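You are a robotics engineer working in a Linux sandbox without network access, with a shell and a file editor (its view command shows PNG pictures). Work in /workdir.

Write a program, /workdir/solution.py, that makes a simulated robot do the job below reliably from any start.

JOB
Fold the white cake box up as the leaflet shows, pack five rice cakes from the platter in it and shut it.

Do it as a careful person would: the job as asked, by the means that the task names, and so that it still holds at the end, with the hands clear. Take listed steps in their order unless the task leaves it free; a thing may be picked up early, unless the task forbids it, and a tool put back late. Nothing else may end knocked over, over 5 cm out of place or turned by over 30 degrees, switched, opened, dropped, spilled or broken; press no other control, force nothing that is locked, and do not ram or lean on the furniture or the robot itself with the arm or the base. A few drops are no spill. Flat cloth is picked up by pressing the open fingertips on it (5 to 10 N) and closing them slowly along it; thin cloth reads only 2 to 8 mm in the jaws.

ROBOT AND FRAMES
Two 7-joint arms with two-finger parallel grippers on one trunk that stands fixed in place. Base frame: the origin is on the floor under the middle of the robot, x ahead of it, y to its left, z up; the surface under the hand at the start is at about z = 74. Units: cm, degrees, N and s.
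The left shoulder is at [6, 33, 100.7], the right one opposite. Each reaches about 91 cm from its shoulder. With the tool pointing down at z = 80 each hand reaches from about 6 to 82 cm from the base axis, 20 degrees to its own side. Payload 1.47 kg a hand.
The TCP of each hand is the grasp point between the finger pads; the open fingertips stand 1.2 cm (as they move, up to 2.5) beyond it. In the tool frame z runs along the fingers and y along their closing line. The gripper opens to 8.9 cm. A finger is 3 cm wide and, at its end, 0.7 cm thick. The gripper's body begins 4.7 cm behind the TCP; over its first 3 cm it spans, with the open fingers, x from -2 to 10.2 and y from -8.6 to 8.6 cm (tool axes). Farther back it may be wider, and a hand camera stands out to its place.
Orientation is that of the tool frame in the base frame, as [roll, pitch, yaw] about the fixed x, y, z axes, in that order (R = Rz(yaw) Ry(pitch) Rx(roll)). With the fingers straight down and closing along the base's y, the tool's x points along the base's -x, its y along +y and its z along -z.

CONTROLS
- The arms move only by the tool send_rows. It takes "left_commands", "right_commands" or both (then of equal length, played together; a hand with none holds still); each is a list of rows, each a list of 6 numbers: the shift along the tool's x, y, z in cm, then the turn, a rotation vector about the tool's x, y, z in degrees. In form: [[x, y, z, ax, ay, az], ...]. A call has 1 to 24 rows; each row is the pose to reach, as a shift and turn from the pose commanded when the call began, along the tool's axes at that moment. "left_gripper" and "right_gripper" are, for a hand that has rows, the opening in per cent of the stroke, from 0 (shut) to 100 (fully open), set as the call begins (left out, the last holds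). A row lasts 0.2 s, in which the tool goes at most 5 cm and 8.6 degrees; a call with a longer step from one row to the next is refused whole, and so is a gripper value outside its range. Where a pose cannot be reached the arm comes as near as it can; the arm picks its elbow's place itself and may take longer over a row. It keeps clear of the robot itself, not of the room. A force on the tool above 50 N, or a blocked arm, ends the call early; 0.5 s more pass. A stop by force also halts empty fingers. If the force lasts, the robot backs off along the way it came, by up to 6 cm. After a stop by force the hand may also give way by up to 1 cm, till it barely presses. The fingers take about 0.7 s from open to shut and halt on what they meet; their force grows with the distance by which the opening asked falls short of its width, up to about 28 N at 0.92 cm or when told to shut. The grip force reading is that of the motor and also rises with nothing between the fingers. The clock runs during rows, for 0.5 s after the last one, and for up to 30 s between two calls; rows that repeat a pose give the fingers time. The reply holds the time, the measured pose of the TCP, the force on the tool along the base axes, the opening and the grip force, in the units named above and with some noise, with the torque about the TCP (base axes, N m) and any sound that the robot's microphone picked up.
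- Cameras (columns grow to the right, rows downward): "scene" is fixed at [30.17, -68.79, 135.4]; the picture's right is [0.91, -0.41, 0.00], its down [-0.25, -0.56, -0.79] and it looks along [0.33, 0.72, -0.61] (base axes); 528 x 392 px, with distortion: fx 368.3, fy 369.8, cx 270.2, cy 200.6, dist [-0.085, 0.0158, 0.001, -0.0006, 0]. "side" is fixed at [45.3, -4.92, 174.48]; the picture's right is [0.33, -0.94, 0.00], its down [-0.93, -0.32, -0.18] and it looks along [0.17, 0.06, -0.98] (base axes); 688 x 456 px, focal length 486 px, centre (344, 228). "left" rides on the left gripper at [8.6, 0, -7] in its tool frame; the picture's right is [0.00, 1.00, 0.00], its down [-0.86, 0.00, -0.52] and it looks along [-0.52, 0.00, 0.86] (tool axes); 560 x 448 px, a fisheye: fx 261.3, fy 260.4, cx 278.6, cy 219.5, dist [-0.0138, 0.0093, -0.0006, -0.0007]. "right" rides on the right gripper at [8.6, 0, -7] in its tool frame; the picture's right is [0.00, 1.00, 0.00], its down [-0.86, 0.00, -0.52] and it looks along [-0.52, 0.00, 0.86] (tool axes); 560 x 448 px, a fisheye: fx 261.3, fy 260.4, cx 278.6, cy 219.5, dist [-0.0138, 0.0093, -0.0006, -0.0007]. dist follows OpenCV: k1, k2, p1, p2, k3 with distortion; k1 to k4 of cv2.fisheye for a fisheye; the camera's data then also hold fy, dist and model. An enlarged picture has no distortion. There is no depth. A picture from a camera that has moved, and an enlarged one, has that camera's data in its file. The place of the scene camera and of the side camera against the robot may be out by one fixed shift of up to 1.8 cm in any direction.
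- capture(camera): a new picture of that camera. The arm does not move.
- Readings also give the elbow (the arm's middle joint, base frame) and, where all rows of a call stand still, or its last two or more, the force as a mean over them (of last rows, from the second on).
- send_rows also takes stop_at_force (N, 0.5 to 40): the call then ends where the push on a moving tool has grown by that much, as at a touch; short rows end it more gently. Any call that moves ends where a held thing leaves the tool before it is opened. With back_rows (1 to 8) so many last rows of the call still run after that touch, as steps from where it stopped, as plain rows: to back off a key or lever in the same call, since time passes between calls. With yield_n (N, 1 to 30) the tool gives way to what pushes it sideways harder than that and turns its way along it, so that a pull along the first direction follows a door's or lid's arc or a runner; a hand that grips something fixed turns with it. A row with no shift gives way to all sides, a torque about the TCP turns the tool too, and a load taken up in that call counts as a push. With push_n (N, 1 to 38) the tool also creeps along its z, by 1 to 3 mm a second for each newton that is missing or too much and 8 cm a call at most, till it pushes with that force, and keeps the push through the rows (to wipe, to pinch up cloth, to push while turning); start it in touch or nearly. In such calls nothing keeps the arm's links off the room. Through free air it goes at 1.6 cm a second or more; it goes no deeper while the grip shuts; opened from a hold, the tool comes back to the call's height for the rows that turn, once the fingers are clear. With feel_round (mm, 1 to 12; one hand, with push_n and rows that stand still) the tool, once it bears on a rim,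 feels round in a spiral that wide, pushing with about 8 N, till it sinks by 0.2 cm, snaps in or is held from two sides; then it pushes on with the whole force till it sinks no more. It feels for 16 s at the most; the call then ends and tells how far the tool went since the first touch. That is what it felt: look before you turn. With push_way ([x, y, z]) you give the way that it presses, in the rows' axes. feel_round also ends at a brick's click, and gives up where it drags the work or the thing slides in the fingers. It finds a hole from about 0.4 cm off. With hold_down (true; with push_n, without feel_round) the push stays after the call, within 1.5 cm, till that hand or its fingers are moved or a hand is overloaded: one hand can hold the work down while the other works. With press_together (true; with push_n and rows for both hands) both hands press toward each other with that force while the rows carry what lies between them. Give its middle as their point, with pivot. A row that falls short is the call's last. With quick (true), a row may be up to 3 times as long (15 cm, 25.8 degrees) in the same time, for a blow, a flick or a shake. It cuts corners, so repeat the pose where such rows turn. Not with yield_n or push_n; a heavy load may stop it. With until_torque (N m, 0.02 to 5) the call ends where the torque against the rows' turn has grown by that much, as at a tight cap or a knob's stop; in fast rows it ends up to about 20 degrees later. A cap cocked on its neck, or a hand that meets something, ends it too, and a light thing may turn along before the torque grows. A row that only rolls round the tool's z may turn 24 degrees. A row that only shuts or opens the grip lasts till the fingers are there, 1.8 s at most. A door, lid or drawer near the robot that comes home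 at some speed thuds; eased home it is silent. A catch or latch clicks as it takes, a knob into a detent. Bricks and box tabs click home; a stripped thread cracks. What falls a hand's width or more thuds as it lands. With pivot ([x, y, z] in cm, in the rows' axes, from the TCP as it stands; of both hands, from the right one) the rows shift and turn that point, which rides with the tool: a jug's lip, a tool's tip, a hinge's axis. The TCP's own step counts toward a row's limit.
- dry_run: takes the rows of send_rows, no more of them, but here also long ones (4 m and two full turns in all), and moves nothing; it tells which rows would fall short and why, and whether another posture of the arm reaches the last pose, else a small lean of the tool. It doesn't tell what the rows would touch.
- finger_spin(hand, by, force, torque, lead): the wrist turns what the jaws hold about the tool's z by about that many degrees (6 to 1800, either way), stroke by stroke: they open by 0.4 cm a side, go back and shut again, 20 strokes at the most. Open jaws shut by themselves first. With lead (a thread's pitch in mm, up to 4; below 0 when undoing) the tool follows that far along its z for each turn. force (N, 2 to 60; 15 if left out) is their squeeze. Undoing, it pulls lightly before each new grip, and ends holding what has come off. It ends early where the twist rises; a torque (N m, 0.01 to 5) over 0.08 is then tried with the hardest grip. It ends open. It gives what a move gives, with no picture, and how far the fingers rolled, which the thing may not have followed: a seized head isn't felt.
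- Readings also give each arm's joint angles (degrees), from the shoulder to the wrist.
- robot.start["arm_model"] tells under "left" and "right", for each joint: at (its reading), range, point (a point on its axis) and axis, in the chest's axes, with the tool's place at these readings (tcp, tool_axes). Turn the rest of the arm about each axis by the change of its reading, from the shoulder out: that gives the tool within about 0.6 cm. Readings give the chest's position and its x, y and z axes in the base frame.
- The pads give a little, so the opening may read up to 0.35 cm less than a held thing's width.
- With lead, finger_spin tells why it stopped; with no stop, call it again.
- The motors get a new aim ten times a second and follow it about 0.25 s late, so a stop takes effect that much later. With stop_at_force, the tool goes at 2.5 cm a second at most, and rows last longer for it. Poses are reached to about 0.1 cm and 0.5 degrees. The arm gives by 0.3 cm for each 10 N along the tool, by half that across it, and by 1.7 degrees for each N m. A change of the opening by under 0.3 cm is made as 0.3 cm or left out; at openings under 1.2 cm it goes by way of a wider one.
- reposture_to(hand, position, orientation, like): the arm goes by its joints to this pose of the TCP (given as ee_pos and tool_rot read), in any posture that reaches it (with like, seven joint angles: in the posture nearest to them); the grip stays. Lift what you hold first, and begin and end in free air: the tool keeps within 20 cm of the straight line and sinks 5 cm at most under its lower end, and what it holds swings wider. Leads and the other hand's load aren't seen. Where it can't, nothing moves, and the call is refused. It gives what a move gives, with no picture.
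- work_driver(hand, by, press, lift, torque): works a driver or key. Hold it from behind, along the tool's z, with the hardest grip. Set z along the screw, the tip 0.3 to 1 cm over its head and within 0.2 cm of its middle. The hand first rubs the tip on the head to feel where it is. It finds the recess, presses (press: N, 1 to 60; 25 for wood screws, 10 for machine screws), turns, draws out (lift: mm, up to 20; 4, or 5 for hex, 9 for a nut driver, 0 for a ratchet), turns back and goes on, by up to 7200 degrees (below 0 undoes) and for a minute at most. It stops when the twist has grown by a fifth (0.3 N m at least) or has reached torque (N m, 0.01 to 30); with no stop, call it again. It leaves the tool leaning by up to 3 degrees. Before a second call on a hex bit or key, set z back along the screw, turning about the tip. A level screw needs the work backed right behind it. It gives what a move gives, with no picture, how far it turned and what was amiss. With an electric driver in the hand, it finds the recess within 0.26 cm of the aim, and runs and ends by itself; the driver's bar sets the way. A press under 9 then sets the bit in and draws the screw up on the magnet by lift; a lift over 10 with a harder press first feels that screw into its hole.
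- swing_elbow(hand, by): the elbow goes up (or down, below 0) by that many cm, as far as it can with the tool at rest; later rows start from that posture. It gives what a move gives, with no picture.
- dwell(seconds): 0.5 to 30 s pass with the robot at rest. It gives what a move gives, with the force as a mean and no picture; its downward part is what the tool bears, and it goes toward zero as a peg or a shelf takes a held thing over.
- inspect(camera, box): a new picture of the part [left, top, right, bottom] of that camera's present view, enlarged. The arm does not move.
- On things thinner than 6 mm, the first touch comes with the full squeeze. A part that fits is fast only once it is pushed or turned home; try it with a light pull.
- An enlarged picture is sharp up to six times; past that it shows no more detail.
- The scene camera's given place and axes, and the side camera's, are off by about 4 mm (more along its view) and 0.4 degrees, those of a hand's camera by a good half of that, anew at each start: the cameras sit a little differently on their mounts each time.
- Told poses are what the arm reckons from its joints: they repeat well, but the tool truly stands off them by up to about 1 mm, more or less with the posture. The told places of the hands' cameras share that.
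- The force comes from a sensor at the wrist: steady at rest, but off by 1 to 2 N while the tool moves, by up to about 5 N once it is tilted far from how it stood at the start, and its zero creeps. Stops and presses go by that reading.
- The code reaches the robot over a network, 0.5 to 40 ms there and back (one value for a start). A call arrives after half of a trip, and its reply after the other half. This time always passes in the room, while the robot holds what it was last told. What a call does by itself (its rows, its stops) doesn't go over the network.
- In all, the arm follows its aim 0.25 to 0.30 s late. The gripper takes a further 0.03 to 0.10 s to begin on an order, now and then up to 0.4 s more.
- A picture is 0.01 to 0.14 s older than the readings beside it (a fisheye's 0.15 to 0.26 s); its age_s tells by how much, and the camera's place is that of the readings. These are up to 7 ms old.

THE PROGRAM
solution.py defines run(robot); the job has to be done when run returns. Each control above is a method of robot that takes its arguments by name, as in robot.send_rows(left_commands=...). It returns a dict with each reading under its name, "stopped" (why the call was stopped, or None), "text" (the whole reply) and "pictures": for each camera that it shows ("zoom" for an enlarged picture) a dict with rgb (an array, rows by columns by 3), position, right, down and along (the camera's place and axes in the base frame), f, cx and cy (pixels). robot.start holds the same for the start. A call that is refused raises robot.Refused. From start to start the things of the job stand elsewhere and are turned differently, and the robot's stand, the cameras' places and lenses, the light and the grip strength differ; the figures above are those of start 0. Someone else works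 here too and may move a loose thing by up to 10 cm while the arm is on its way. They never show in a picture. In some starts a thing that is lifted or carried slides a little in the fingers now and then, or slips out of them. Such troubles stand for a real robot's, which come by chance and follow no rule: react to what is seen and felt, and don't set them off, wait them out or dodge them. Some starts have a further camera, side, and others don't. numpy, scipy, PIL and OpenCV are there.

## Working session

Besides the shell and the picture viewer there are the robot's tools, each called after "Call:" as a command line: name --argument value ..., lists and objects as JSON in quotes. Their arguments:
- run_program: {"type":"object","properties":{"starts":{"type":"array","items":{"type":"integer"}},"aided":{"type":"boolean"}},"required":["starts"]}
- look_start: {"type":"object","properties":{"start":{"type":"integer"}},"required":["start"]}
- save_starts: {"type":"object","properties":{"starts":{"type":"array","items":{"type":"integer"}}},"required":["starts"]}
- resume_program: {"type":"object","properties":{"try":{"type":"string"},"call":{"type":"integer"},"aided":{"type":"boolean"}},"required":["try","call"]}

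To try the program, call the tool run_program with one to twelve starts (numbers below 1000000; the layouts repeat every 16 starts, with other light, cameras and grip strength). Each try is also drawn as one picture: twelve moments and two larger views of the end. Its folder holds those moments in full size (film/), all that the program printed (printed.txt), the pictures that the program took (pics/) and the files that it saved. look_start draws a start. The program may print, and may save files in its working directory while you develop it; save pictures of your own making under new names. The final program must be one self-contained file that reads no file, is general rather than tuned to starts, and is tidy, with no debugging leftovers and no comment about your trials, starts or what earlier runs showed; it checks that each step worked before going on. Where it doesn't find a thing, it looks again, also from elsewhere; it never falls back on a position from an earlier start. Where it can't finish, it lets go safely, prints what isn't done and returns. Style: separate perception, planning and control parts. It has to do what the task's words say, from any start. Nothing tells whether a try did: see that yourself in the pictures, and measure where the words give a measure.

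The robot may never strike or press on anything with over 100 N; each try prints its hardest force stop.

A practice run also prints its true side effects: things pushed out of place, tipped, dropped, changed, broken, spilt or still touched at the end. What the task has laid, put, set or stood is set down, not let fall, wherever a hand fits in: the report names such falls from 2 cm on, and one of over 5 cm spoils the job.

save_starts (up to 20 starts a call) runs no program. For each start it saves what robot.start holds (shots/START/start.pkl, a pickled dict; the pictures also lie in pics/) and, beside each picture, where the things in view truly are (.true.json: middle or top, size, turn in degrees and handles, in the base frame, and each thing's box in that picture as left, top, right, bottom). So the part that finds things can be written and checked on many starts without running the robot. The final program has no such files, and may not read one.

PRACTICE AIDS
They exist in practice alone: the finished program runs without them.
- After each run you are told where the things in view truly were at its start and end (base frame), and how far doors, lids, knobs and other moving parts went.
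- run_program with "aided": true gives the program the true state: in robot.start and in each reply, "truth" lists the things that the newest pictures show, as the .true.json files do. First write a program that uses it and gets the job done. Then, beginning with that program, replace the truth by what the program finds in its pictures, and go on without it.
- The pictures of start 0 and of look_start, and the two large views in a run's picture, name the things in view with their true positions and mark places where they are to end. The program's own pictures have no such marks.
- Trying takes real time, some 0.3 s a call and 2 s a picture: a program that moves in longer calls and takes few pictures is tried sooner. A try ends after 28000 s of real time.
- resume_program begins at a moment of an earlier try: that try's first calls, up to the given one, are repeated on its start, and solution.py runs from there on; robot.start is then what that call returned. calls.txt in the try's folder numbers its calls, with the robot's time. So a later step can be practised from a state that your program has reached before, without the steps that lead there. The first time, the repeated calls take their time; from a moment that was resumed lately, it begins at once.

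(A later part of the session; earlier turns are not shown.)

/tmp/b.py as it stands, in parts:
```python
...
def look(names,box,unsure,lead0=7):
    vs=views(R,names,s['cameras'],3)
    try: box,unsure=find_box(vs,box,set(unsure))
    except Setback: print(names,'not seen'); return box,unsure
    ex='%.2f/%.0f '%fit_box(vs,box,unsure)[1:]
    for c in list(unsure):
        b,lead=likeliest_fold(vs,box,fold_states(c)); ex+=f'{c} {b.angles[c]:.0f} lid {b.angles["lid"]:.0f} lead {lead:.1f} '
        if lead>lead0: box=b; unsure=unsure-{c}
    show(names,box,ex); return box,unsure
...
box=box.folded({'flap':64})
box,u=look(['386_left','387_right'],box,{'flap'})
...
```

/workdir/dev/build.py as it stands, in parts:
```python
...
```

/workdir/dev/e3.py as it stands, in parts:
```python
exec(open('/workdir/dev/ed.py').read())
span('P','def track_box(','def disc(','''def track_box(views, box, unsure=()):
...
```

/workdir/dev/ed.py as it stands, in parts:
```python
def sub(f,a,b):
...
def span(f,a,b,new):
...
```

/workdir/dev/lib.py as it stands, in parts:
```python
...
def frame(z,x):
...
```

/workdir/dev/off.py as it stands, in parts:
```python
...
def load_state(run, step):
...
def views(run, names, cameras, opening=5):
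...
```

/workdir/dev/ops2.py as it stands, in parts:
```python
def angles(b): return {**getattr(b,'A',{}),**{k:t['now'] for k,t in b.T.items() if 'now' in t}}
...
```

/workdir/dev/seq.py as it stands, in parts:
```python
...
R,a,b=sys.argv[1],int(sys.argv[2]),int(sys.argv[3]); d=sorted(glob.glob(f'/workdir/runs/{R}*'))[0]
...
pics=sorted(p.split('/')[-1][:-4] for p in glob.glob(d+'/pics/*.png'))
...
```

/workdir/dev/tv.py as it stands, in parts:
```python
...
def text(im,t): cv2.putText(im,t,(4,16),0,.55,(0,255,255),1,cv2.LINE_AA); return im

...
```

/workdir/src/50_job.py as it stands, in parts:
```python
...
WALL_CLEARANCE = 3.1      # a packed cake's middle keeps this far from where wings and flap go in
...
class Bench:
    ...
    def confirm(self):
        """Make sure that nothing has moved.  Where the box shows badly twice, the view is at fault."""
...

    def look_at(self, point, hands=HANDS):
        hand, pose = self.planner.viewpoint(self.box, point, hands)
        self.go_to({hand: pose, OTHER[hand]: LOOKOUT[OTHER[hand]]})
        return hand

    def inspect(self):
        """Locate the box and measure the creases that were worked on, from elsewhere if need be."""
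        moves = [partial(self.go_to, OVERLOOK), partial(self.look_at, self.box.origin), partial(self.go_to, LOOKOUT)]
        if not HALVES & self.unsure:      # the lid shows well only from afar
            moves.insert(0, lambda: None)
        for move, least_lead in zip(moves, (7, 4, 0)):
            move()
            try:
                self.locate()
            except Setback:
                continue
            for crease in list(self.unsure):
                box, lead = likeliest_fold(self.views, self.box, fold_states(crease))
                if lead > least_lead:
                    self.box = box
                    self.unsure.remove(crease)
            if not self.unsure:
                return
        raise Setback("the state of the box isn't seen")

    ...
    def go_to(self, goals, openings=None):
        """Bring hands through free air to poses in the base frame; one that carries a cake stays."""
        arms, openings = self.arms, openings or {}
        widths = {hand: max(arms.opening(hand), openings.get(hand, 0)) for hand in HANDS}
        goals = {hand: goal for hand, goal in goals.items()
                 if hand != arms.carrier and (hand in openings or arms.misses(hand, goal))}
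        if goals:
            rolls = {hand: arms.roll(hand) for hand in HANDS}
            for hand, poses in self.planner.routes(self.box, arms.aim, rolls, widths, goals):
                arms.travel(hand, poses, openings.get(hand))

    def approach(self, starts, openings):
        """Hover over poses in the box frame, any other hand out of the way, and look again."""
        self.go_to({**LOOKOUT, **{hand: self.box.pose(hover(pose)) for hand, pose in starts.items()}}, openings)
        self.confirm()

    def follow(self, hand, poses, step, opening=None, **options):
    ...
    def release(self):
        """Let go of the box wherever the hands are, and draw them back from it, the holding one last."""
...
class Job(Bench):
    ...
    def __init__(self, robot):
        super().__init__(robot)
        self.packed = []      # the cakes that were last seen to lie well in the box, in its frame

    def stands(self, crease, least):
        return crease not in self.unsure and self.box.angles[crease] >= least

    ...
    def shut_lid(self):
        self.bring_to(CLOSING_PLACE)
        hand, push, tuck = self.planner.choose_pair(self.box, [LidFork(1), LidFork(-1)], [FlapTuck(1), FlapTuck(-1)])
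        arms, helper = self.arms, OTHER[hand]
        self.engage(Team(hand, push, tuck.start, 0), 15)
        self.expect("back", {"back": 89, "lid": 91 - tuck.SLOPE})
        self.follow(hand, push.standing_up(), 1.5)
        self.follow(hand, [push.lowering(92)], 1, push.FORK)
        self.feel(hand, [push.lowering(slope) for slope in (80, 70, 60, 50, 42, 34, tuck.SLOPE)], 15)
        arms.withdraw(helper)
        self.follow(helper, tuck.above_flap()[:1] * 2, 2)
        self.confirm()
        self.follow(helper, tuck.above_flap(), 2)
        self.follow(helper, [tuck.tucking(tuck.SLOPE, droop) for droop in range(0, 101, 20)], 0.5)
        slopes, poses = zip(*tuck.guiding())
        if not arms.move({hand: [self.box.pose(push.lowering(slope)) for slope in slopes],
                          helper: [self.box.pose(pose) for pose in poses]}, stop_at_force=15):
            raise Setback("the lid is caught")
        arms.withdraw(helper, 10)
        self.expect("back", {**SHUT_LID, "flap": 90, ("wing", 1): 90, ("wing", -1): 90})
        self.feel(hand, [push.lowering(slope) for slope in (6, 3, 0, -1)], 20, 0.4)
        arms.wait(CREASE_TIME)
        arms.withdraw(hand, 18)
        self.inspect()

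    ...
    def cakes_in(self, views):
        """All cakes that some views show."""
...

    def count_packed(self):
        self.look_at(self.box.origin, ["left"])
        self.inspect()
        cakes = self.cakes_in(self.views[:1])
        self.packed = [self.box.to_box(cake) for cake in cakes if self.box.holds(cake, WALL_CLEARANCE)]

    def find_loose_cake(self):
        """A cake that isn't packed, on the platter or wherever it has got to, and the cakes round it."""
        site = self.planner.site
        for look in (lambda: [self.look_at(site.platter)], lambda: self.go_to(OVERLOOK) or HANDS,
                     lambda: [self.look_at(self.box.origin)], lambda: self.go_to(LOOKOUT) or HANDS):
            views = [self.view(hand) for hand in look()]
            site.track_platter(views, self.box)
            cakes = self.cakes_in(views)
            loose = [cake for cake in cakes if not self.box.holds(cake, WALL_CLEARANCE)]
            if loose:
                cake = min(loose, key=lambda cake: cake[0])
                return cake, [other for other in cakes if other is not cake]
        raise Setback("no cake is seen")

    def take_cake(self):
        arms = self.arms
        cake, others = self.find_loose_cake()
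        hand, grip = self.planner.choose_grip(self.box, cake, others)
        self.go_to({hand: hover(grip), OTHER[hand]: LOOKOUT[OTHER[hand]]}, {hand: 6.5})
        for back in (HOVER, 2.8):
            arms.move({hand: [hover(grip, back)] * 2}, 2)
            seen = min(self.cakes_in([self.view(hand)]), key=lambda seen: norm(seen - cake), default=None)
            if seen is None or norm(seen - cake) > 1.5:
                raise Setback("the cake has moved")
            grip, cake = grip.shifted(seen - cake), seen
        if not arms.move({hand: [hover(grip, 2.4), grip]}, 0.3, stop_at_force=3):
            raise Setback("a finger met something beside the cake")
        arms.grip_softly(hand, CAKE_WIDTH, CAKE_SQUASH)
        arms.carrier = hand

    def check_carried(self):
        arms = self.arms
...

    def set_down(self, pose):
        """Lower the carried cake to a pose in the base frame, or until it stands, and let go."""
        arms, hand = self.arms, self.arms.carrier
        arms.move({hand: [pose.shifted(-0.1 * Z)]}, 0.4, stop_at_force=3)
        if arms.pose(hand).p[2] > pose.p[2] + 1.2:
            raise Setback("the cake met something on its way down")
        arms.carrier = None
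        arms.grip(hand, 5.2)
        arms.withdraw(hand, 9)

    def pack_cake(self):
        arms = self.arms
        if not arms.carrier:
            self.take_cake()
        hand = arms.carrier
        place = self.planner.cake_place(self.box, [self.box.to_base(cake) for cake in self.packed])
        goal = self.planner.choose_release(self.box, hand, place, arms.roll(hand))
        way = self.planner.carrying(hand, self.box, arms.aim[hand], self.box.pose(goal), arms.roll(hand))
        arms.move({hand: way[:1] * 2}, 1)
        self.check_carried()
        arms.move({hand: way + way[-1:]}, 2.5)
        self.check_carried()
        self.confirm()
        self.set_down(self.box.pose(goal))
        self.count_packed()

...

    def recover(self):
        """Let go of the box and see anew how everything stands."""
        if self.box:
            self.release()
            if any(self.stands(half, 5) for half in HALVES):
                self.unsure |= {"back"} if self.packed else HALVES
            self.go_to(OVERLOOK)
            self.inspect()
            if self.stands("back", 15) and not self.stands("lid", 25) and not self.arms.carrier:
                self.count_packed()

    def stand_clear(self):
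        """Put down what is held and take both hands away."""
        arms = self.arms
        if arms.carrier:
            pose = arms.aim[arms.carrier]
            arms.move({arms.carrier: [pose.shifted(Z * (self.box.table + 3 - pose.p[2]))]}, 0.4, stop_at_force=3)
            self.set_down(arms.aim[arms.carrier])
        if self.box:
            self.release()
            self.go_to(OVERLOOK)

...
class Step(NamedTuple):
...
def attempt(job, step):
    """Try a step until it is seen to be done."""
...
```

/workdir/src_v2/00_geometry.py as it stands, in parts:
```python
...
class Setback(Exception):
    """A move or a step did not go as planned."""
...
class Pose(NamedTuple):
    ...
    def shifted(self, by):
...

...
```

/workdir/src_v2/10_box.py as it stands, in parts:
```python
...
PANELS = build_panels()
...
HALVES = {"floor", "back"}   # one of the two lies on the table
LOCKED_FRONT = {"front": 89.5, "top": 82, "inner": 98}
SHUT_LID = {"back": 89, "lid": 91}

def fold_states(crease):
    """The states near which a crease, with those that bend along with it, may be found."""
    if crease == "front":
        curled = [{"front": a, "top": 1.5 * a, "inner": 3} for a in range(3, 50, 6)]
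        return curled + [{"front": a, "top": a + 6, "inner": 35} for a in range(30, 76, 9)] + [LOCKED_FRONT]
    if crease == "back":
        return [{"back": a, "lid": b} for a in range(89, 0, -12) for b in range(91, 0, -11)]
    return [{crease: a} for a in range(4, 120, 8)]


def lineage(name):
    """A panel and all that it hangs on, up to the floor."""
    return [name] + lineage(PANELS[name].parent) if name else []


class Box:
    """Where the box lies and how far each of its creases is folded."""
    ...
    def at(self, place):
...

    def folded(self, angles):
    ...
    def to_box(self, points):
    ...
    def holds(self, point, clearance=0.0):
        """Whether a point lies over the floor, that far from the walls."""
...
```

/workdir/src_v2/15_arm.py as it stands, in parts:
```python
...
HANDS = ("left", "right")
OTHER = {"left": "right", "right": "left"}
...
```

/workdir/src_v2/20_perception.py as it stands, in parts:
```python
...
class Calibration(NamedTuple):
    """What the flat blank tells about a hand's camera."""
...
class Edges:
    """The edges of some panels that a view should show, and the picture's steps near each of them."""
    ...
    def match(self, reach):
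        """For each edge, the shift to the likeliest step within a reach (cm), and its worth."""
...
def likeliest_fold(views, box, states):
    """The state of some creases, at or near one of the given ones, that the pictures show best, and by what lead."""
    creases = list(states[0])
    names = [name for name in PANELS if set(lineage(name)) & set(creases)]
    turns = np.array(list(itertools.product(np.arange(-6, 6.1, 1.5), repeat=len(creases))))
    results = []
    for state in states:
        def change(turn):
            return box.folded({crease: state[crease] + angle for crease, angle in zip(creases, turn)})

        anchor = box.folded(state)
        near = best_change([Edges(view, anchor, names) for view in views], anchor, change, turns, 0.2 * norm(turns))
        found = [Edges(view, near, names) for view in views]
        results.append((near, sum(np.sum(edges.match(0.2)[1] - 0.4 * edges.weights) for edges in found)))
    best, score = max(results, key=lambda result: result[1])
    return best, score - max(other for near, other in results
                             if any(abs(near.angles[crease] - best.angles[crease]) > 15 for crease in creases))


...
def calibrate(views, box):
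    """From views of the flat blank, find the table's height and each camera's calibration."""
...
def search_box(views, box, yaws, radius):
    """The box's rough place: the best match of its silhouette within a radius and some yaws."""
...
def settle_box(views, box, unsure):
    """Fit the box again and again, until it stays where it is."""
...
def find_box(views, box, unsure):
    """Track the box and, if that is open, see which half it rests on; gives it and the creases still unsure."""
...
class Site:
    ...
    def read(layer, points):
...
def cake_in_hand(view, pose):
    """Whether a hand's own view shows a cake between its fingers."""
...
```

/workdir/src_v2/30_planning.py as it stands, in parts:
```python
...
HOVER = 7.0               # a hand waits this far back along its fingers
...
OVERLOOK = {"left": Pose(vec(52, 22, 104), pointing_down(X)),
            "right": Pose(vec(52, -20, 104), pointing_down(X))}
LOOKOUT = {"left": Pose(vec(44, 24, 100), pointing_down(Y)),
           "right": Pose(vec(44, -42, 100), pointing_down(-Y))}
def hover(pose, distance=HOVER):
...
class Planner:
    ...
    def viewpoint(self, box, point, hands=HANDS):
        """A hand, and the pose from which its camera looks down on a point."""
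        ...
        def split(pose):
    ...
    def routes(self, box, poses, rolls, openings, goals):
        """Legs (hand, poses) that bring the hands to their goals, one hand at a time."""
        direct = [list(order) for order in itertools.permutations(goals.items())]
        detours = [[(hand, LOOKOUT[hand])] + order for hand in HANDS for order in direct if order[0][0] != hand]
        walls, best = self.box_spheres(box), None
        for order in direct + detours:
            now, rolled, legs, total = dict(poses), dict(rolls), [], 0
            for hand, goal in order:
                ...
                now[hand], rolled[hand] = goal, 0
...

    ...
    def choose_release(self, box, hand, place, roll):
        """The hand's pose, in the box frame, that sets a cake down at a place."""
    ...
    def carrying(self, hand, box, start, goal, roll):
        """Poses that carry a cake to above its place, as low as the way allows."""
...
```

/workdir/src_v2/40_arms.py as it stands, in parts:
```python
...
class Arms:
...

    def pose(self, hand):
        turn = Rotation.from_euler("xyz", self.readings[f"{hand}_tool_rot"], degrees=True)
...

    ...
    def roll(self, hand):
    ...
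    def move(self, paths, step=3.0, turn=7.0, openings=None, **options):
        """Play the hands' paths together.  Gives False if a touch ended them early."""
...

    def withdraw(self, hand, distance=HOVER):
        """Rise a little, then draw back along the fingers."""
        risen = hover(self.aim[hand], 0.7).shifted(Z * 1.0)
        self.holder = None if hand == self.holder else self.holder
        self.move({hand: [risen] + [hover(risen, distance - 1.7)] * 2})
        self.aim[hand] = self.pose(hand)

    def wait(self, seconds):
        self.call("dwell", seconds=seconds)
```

```bash
cd /workdir && cat > /tmp/e.py <<'EOF'
exec(open('dev/ed.py').read())
# --- gentle release
span(A,'''    def withdraw(self, hand, distance=HOVER):''','''    def wait(self''','''    def withdraw(self, hand, distance=HOVER):
        """Rise a little, then draw back along the fingers.  The box is let up gently, or it would bounce."""
        risen = hover(self.aim[hand], 0.7).shifted(Z * 1.0)
        away = hover(risen, distance - 1.7)
        if hand == self.holder:
            self.holder, risen = None, hover(risen, 0.8)
            self.move({hand: [risen]}, 0.3)
        self.move({hand: [risen, away, away]})
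        self.aim[hand] = self.pose(hand)

''')
# --- states of creases
span(B,'''def fold_states(crease):''','''def lineage(''','''def fold_states(box, crease):
    """The states near which a crease, with those that bend along with it, may be found."""
    if crease == "front":
        curled = [{"front": a, "top": 1.5 * a, "inner": 3} for a in range(3, 50, 6)]
        return curled + [{"front": a, "top": a + 6, "inner": 35} for a in range(30, 76, 9)] + [LOCKED_FRONT]
    if crease == "back" and box.angles["lid"] > 10:      # only once the lid has been bent
        return [{"back": a, "lid": b} for a in range(89, 0, -12) for b in range(91, 0, -11)]
    return [{crease: a} for a in range(4, 84 if crease == "flap" else 120, 8)]


''')
sub(J,'fold_states(crease))','fold_states(self.box, crease))')
sub(P,'''    turns = np.array(list(itertools.product(np.arange(-6, 6.1, 1.5), repeat=len(creases))))
    results = []
''','''    judged = PANELS if "back" in creases else names      # a shut lid's edges lie on those of the tray
    turns = np.array(list(itertools.product(np.arange(-6, 6.1, 1.5), repeat=len(creases))))
    results = []
''')
sub(P,'''        found = [Edges(view, near, names) for view in views]
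        results.append''','''        found = [Edges(view, near, judged) for view in views]
        results.append''')
# --- the carrier
sub(L,'''        """Legs (hand, poses) that bring the hands to their goals, one hand at a time."""''',
 '''        """Legs (hand, poses) that bring hands to their goals, one at a time; those in `rolls` may make way."""''')
sub(L,'''+ order for hand in HANDS for order in direct''','''+ order for hand in rolls for order in direct''')
sub(A,'''    def pose(self, hand):''','''    def free_hands(self):
        return [hand for hand in HANDS if hand != self.carrier]

    def pose(self, hand):''')
span(J,'''    def look_at(self, point, hands=HANDS):''','''    def inspect(self):''','''    def look_at(self, point, hands=HANDS):
        """Look down on a point with one of some hands, or else with the free one; gives that hand."""
        free = self.arms.free_hands()
        hand, pose = self.planner.viewpoint(self.box, point, [hand for hand in hands if hand in free] or free)
        self.go_to({hand: pose, OTHER[hand]: LOOKOUT[OTHER[hand]]})
        return hand

''')
sub(J,'''            rolls = {hand: arms.roll(hand) for hand in HANDS}''','''            rolls = {hand: arms.roll(hand) for hand in arms.free_hands()}''')
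sub(J,'''        self.packed = []      # the cakes that were last seen to lie well in the box, in its frame
''','''        self.packed = []      # the cakes that were last seen to lie well in the box, in its frame
        self.source = None    # the pose in which the carried cake was taken
''')
span(J,'''    def count_packed(self):''','''    def find_loose_cake(self):''','''    def count_packed(self):
        view = self.view(self.look_at(self.box.origin, ["left"]))
        self.inspect()
        self.packed = [self.box.to_box(cake) for cake in self.cakes_in([view]) if self.box.holds(cake, WALL_CLEARANCE)]

''')
span(J,'''        arms.carrier = hand

    def check_carried''','''    def set_down(''','''        arms.carrier, self.source = hand, grip

    def carry(self, goal):
        """Lift the cake and bring it over a pose in the base frame."""
        arms, hand = self.arms, self.arms.carrier
        way = self.planner.carrying(hand, self.box, arms.aim[hand], goal, arms.roll(hand))
        for poses, step in ((way[:1], 1), (way, 2.5)):
            arms.move({hand: poses + poses[-1:]}, step)
            if not cake_in_hand(self.view(hand), arms.pose(hand)):
                arms.carrier = None
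                raise Setback("the cake isn't between the fingers")

''')
span(J,'''        goal = self.planner.choose_release(self.box, hand, place, arms.roll(hand))''','''        self.confirm()
        self.set_down(self.box.pose(goal))''','''        goal = self.planner.choose_release(self.box, hand, place, arms.roll(hand))
        self.go_to({OTHER[hand]: LOOKOUT[OTHER[hand]]})
        self.carry(self.box.pose(goal))
''')
span(J,'''    def recover(self):''','''    def stand_clear(self):''','''    def recover(self):
        """Let go of the box, take a carried cake out of the way and see anew how everything stands."""
        if not self.box:
            return
        self.release()
        if self.arms.carrier:
            self.carry(self.source)
        if any(self.stands(half, 5) for half in HALVES):
            self.unsure |= {"back"} if self.packed else HALVES
        self.go_to(OVERLOOK)
        self.inspect()
        if self.stands("back", 15) and not self.stands("lid", 25):
            self.count_packed()

''')
EOF
python3 /tmp/e.py && awk 'length>120' src/*.py; sed -i "s/fold_states(c))/fold_states(box,c))/" /tmp/b.py && time python3 /tmp/b.py; sed -n '/def count_packed/,/def stand_clear/p' src/50_job.py
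```

```text
['360_left', '361_right'] [ 46.38  -4.38 164.44] floor=38 front=90 top=79 inner=98 s+=88 w+=97 e++=74 e+-=88 s-=90 w-=96 e-+=74 e--=86 0.63/67 
['364_left', '365_right'] [ 46.02  -5.19 164.84] floor=35 front=90 top=79 inner=98 s+=90 w+=92 e++=75 e+-=88 s-=90 w-=98 e-+=85 e--=86 0.70/30 
['371_left', '372_right'] [ 46.02  -5.23 164.93] floor=36 front=90 top=79 inner=98 s+=89 w+=94 e++=80 e+-=88 s-=89 w-=98 e-+=85 e--=86 0.78/15 
['386_left', '387_right'] [ 46.44  -4.75 164.66] floor=24 front=90 top=79 inner=98 flap=64 s+=92 w+=107 e++=77 e+-=88 s-=88 w-=105 e-+=83 e--=86 0.52/16 flap 36 lid 0 lead 4.6 
['392_left', '393_right'] not seen
['397_left', '398_right'] [ 46.77  -4.89 163.99] front=90 top=79 inner=98 back=38 flap=66 s+=90 w+=107 e++=83 e+-=87 s-=89 w-=105 e-+=86 e--=84 0.70/56 back 38 lid 0 lead 65.7 flap 66 lid 0 lead 38.5 
['420_left', '421_right'] [ 46.67  -4.88 164.49] front=90 top=79 inner=98 back=39 flap=68 s+=95 w+=107 e++=83 e+-=87 s-=88 w-=97 e-+=86 e--=84 0.62/47 
['426_left', '427_right'] [ 46.66  -4.96 164.19] front=90 top=79 inner=98 back=39 flap=68 s+=90 w+=94 e++=83 e+-=87 s-=88 w-=97 e-+=86 e--=84 0.70/82 
['448_left', '449_right'] [ 46.66  -4.9  164.3 ] front=90 top=79 inner=98 back=39 flap=69 s+=90 w+=93 e++=84 e+-=87 s-=89 w-=97 e-+=86 e--=84 0.59/16 
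['452_left', '453_right'] [ 46.72  -4.96 164.06] front=90 top=79 inner=98 back=39 flap=69 s+=91 w+=93 e++=84 e+-=87 s-=90 w-=97 e-+=86 e--=84 0.62/33 back 39 lid 0 lead 76.3 
['455_left', '456_right'] [ 46.71  -4.97 163.9 ] front=90 top=79 inner=98 back=40 flap=68 s+=90 w+=97 e++=85 e+-=87 s-=88 w-=98 e-+=87 e--=84 0.69/73 
['462_left', '463_right'] [ 46.77  -4.94 163.8 ] front=90 top=79 inner=98 back=40 flap=68 s+=91 w+=97 e++=84 e+-=87 s-=91 w-=98 e-+=87 e--=85 0.66/42 back 40 lid 0 lead 70.8 
['468_left', '469_right'] [ 46.7   -4.95 163.98] front=90 top=79 inner=98 back=39 flap=67 s+=90 w+=94 e++=85 e+-=87 s-=91 w-=99 e-+=87 e--=85 0.67/56 
['476_left', '477_right'] [ 46.75  -4.91 164.08] front=90 top=79 inner=98 back=39 flap=67 s+=90 w+=94 e++=84 e+-=85 s-=90 w-=99 e-+=86 e--=84 0.70/57 back 39 lid 0 lead 110.3 
    def count_packed(self):
        view = self.view(self.look_at(self.box.origin, ["left"]))
        self.inspect()
        self.packed = [self.box.to_box(cake) for cake in self.cakes_in([view]) if self.box.holds(cake, WALL_CLEARANCE)]

    def find_loose_cake(self):
        """A cake that isn't packed, on the platter or wherever it has got to, and the cakes round it."""
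        site = self.planner.site
        for look in (lambda: [self.look_at(site.platter)], lambda: self.go_to(OVERLOOK) or HANDS,
                     lambda: [self.look_at(self.box.origin)], lambda: self.go_to(LOOKOUT) or HANDS):
            views = [self.view(hand) for hand in look()]
            site.track_platter(views, self.box)
            cakes = self.cakes_in(views)
            loose = [cake for cake in cakes if not self.box.holds(cake, WALL_CLEARANCE)]
            if loose:
                cake = min(loose, key=lambda cake: cake[0])
                return cake, [other for other in cakes if other is not cake]
        raise Setback("no cake is seen")

    def take_cake(self):
        arms = self.arms
        cake, others = self.find_loose_cake()
        hand, grip = self.planner.choose_grip(self.box, cake, others)
        self.go_to({hand: hover(grip), OTHER[hand]: LOOKOUT[OTHER[hand]]}, {hand: 6.5})
        for back in (HOVER, 2.8):
            arms.move({hand: [hover(grip, back)] * 2}, 2)
            seen = min(self.cakes_in([self.view(hand)]), key=lambda seen: norm(seen - cake), default=None)
            if seen is None or norm(seen - cake) > 1.5:
                raise Setback("the cake has moved")
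            grip, cake = grip.shifted(seen - cake), seen
        if not arms.move({hand: [hover(grip, 2.4), grip]}, 0.3, stop_at_force=3):
            raise Setback("a finger met something beside the cake")
        arms.grip_softly(hand, CAKE_WIDTH, CAKE_SQUASH)
        arms.carrier, self.source = hand, grip

    def carry(self, goal):
        """Lift the cake and bring it over a pose in the base frame."""
        arms, hand = self.arms, self.arms.carrier
        way = self.planner.carrying(hand, self.box, arms.aim[hand], goal, arms.roll(hand))
        for poses, step in ((way[:1], 1), (way, 2.5)):
            arms.move({hand: poses + poses[-1:]}, step)
            if not cake_in_hand(self.view(hand), arms.pose(hand)):
                arms.carrier = None
                raise Setback("the cake isn't between the fingers")

    def set_down(self, pose):
        """Lower the carried cake to a pose in the base frame, or until it stands, and let go."""
        arms, hand = self.arms, self.arms.carrier
        arms.move({hand: [pose.shifted(-0.1 * Z)]}, 0.4, stop_at_force=3)
        if arms.pose(hand).p[2] > pose.p[2] + 1.2:
            raise Setback("the cake met something on its way down")
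        arms.carrier = None
        arms.grip(hand, 5.2)
        arms.withdraw(hand, 9)

    def pack_cake(self):
        arms = self.arms
        if not arms.carrier:
            self.take_cake()
        hand = arms.carrier
        place = self.planner.cake_place(self.box, [self.box.to_base(cake) for cake in self.packed])
        goal = self.planner.choose_release(self.box, hand, place, arms.roll(hand))
        self.go_to({OTHER[hand]: LOOKOUT[OTHER[hand]]})
        self.carry(self.box.pose(goal))
        self.confirm()
        self.set_down(self.box.pose(goal))
        self.count_packed()

    # ---- after a setback, and at the end

    def recover(self):
        """Let go of the box, take a carried cake out of the way and see anew how everything stands."""
        if not self.box:
            return
        self.release()
        if self.arms.carrier:
            self.carry(self.source)
        if any(self.stands(half, 5) for half in HALVES):
            self.unsure |= {"back"} if self.packed else HALVES
        self.go_to(OVERLOOK)
        self.inspect()
        if self.stands("back", 15) and not self.stands("lid", 25):
            self.count_packed()

    def stand_clear(self):
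real	0m21.999s
user	0m28.516s
sys	0m0.214s
```

```bash
cd /workdir && cat > /tmp/c.py <<'EOF'
exec(open('dev/off.py').read())
import time
s=load_state('076',14)
# open box, but the lid believed bent
box=s['box'].at([46.7,-5,164]).folded({'back':89,'lid':64,'flap':90,('wing',1):90,('wing',-1):90})
for n in (['397_left','398_right'],['476_left','477_right'],['455_left','456_right']):
    vs=views('075_start250',n,s['cameras']); t=time.time(); b,lead=likeliest_fold(vs,box,fold_states(box,'back')); print('open',n,b.angles['back'],b.angles['lid'],'%.0f'%lead,'%.1fs'%(time.time()-t))
for st,place in ((240,(47.5,-2.3,166)),(249,(47.1,-3.4,166)),(251,(48.1,-3.4,166)),(252,(47.7,-2.7,166)),(253,(47.8,-3.1,164)),(254,(50.1,-2.9,166)),(255,(47.9,-3,165))):
    R=f'075_start{st}'; pics=sorted(p.split('/')[-1][:-4] for p in glob.glob(f'runs/{R}/pics/*.png'))
    v0=views(R,pics[4:6],dict.fromkeys(HANDS,Calibration()))+views(R,pics[6:8],dict.fromkeys(HANDS,Calibration()))
    rough=search_box(v0,Box((50,-10,0),74),range(0,360,3),50); b0,cams=calibrate(v0,settle_box(v0,rough,()).box)
    box=Box(place,b0.table,s['box'].angles).folded({**SHUT_LID,'flap':90,('wing',1):90,('wing',-1):90})
    vs=views(R,pics[-2:],cams); box,u=find_box(vs,box,{'back'}); b,lead=likeliest_fold(vs,box,fold_states(box,'back')); print(st,pics[-2:],b.angles['back'],b.angles['lid'],'%.0f'%lead)
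EOF
python3 /tmp/c.py; python3 dev/seq.py 075_start251 425 520 | tail -22
```

```text
open ['397_left', '398_right'] 35.0 6.0 2 3.8s
open ['476_left', '477_right'] 93.5 86.5 4 4.3s
open ['455_left', '456_right'] 27.5 -3.0 5 3.9s
240 ['631_left', '632_right'] 90.5 91.0 280
249 ['639_left', '640_right'] 92.0 89.5 250
251 ['646_left', '647_right'] 92.0 88.0 215
252 ['607_left', '608_right'] 90.5 92.5 237
253 ['567_left', '568_right'] 90.5 91.0 278
254 ['580_left', '581_right'] 89.0 94.0 189
255 ['562_left', '563_right'] 90.5 92.5 236
426 823.9 se|427 476_left [44. 24. 85.] cam -15 lean 0 428 825.3 se|429 478_left [44. 24. 81.] cam -15 lean 0 430 828.2 se|431 829.1 se|432 830.1 dw|433 831.4 se|434 832.4 dw|435 834.2 se|436 835.2 dw|437 836.8 se|438 488_left [44. 24. 82.] cam -15 lean 0 439 842.1 se|440 490_left [44. -6. 84.] cam -14 lean 15 441 491_left [44. -6. 84.] cam -14 lean 15 442 492_right [ 44. -42. 100.] cam -90 lean 1
443 846.4 se|444 847.7 se|445 849.4 se|446 851.2 se|447 497_left [46. -2. 95.] cam -45 lean 1 448 498_right [ 44. -42. 100.] cam -90 lean 1
449 854.8 se|450 500_left [46. 29. 95.] cam -0 lean 0 451 856.8 se|452 857.7 se|453 503_left [50. 35. 85.] cam -0 lean 0 454 859.2 se|455 505_left [50. 35. 81.] cam -0 lean 0 456 862.0 se|457 863.1 se|458 864.2 dw|459 865.6 se|460 866.6 dw|461 868.1 se|462 869.1 dw|463 870.7 se|464 514_left [50. 35. 82.] cam -0 lean 0 465 876.1 se|466 877.4 se|467 518_left [53. -2. 83.] cam -14 lean 0 468 519_left [53. -2. 83.] cam -14 lean 0 469 520_right [ 44. -42. 100.] cam -90 lean 1
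470 881.8 se|471 883.1 se|472 884.9 se|473 886.5 se|474 525_left [46. -1. 95.] cam -45 lean 0 475 526_right [ 44. -42. 100.] cam -90 lean 1
476 890.0 se|477 528_left [46. 29. 95.] cam -0 lean 0 478 892.0 se|479 893.0 se|480 531_left [52. 22. 85.] cam -15 lean 0 481 894.4 se|482 533_left [52. 23. 81.] cam -15 lean 0 483 897.2 se|484 898.2 se|485 899.2 dw|486 900.5 se|487 901.5 dw|488 903.0 se|489 904.0 dw|490 905.1 se|491 906.0 se|492 543_left [52. 22. 82.] cam -15 lean 0 493 907.6 se|494 909.7 se|495 914.8 se|496 547_left [ 52.  22. 104.] cam -0 lean 0 497 548_right [ 52. -20. 104.] cam -0 lean 0
498 921.7 se|499 926.8 se|500 552_left [46. -2. 95.] cam -45 lean 1 501 553_right [ 44. -42. 100.] cam -90 lean 1
502 930.5 se|503 555_left [46. 29. 95.] cam 0 lean 0 504 932.4 se|505 933.4 se|506 558_left [52. 23. 85.] cam -15 lean 0 507 934.8 se|508 560_left [52. 23. 81.] cam -15 lean 0 509 937.6 se|510 938.6 se|511 939.6 dw|512 940.3 se|513 941.3 dw|514 942.8 se|515 943.8 dw|516 945.0 se|517 946.0 dw|518 947.2 se|519 948.3 dw|520 949.5 se|
```

```bash
cd /workdir && cat > /tmp/e.py <<'EOF'
exec(open('dev/ed.py').read())
sub(P,'''    judged = PANELS if "back" in creases else names      # a shut lid's edges lie on those of the tray
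''','''    judged = PANELS if "back" in creases else names      # the lid may hide the tray
''')
sub(P,'''        results.append((near, sum(np.sum(edges.match(0.2)[1] - 0.4 * edges.weights) for edges in found)))
''','''        score = sum(np.sum(edges.match(0.2)[1] - 0.4 * edges.weights) for edges in found)
        results.append((near, score - 0.5 * near.angles["lid"]))     # a shut lid borrows the edges of the rim
''')
EOF
python3 /tmp/e.py; python3 /tmp/c.py; cd runs/075_start251 && python3 - <<'EOF'
from PIL import Image, ImageDraw
names="514_left 531_left 533_left 543_left 555_left 560_left".split()
W,H=448,358
im=Image.new('RGB',(3*W,2*H))
for k,n in enumerate(names):
    p=Image.open(f'pics/{n}.png').convert('RGB').resize((W,H)); ImageDraw.Draw(p).text((5,5),n,fill='yellow'); im.paste(p,((k%3)*W,(k//3)*H))
im.save('/tmp/m.png')
EOF
```

```text
open ['397_left', '398_right'] 35.0 6.0 41 3.8s
open ['476_left', '477_right'] 35.0 6.0 36 4.4s
open ['455_left', '456_right'] 27.5 -3.0 11 4.0s
240 ['631_left', '632_right'] 90.5 91.0 237
249 ['639_left', '640_right'] 92.0 89.5 207
251 ['646_left', '647_right'] 92.0 88.0 173
252 ['607_left', '608_right'] 90.5 92.5 215
253 ['567_left', '568_right'] 90.5 91.0 234
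254 ['580_left', '581_right'] 89.0 94.0 145
255 ['562_left', '563_right'] 90.5 92.5 196
```

View /tmp/m.png

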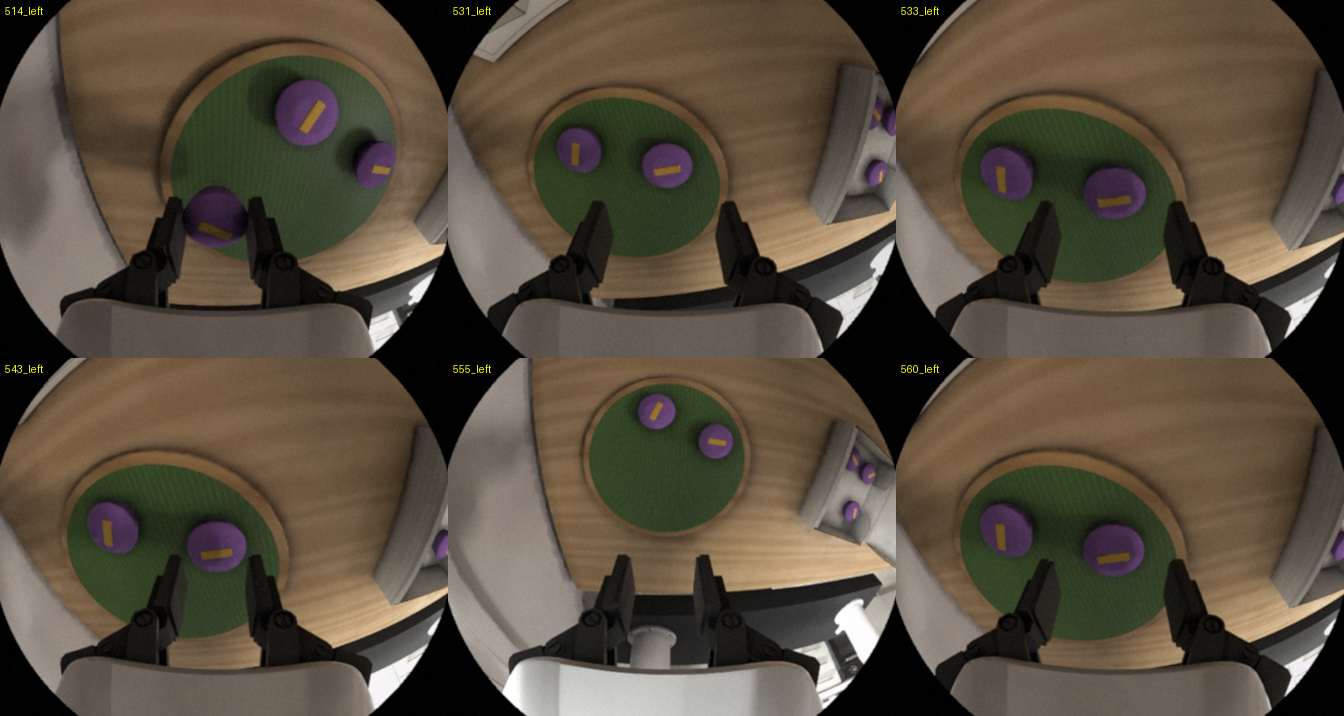

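```bash
cd /workdir && cat > /tmp/x.py <<'EOF'

GO_ON = True
def experiment(job):
    job.packed = []
    print('ok', attempt(job, Step('cake 2', job.pack_cake, lambda: len(job.packed) >= 2)))
EOF
python3 dev/build.py resume=076:14 extra=/tmp/x.py
```

```text
resume 076_start250 call 361
```

Call:
resume_program --try "076_start250" --call 361 --aided true

```text
start 250: the program ran to its end; ended at 985 s after 167 calls; force stops 0; side effects: none; picture: runs/080_start250/film.png
truly, at the start (base frame, cm): white cake box middle [53.0, 7.5, 74.1], turned 122.0 degrees; rice cake middle [55.4, 42.7, 76.1], turned 16.0 degrees; white cake box inside top [52.9, 7.4, 74.3], turned 122.0 degrees; rice cake middle [44.7, 35.1, 76.1], turned 175.0 degrees; rice cake middle [57.8, 34.9, 76.1], turned -51.0 degrees; rice cake middle [47.3, 42.8, 76.1], turned 108.0 degrees; rice cake middle [51.2, 30.2, 76.1], turned -118.0 degrees; white cake box back wall middle [44.1, 1.8, 74.1], turned to -0.0 degrees (shut 90.0, open 0.0); white cake box left back ear middle [50.1, -7.5, 74.1], turned to 0.0 degrees (shut 90.0, open 0.0); white cake box lid middle [35.6, -3.6, 74.1], turned to 0.0 degrees (shut 90.0, open 0.0); white cake box left side middle [59.0, -1.9, 74.1], turned to -0.0 degrees (shut 90.0, open 0.0); white cake box right back ear middle [38.2, 11.2, 74.1], turned to 0.0 degrees (shut 90.0, open 0.0); white cake box left lid wing middle [40.7, -12.2, 74.1], turned to 0.0 degrees (shut 90.0, open 0.0); white cake box right side middle [47.1, 16.8, 74.1], turned to -0.0 degrees (shut 90.0, open 0.0); white cake box right lid wing middle [30.0, 4.7, 74.1], turned to 0.0 degrees (shut 90.0, open 0.0); white cake box front wall middle [62.0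, 13.1, 74.1], turned to -0.0 degrees (shut 90.0, open 0.0)
truly, at the end (base frame, cm): white cake box middle [47.8, -3.5, 74.1], turned 164.0 degrees; rice cake middle [50.7, -8.2, 75.4], turned 159.0 degrees; white cake box inside top [47.7, -3.6, 74.3], turned 164.0 degrees; rice cake middle [42.8, -5.9, 75.4], turned 82.0 degrees; rice cake middle [52.7, -2.1, 75.4], turned -133.0 degrees; rice cake middle [44.5, 0.3, 75.4], turned -15.0 degrees; rice cake middle [47.6, -3.9, 75.4], turned -66.0 degrees; white cake box left back ear middle [51.4, -12.6, 76.6], turned to 89.5 degrees (shut 90.0, open 0.0); white cake box back wall middle [45.5, -11.4, 76.6], turned to 88.2 degrees (shut 90.0, open 0.0); white cake box lid middle [47.6, -4.1, 78.6], turned to 94.3 degrees (shut 90.0, open 0.0); white cake box left lid wing middle [55.3, -6.0, 76.8], turned to 96.9 degrees (shut 90.0, open 0.0); white cake box wall top middle [49.9, 4.1, 79.0], turned to 81.7 degrees (shut 90.0, open 0.0); white cake box left side middle [56.1, -5.8, 76.6], turned to 89.6 degrees (shut 90.0, open 0.0); white cake box right back ear middle [39.9, -9.4, 76.6], turned to 89.5 degrees (shut 90.0, open 0.0); white cake box front wall middle [50.0, 4.4, 76.6], turned to 89.5 degrees (shut 90.0, open 0.0); white cake box right front ear middle [44.4, 5.7, 76.6], turned to 89.6 degrees (shut 90.0, open 0.0)
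truly, parts that move: white cake box back wall turns from 90 (shut) to 0 (open) degrees: -0 at the start, -0.5 to 90.5 on the way, 88.2 at the end; white cake box left back ear turns from 90 (shut) to 0 (open) degrees: 0 at the start, -18 to 147.4 on the way, 89.5 at the end; white cake box lid turns from 90 (shut) to 0 (open) degrees: 0 at the start, -0.7 to 94.3 on the way, 94.3 at the end; white cake box left side turns from 90 (shut) to 0 (open) degrees: -0 at the start, -0 to 142.5 on the way, 89.6 at the end; white cake box right back ear turns from 90 (shut) to 0 (open) degrees: 0 at the start, -18 to 147.1 on the way, 89.5 at the end; white cake box left lid wing turns from 90 (shut) to 0 (open) degrees: 0 at the start, 0 to 163.3 on the way, 96.9 at the end; white cake box right side turns from 90 (shut) to 0 (open) degrees: -0 at the start, -0 to 142.5 on the way, 89.8 at the end; white cake box right lid wing turns from 90 (shut) to 0 (open) degrees: 0 at the start, 0 to 156.9 on the way, 93.3 at the end
cake 2: the cake met something on its way down
ok True
calls 528 real 188 s clicks 2 front=90 top=82 inner=97 back=88 lid=94 flap=86 s+=90 w+=93 e++=90 e+-=90 s-=90 w-=97 e-+=90 e--=90
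```

```bash
cd /workdir && cat > /tmp/e.py <<'EOF'
exec(open('dev/ed.py').read())
sub(J,'for slope in (6, 3, 0, -1)]','for slope in (6, 3, 1, -0.2)]')
EOF
python3 /tmp/e.py && awk 'length>120' src/*.py; python3 dev/build.py final && rm -rf src_v3 && cp -r src src_v3 && cp solution.py solution_v3.py
```

```text
(no output)
```

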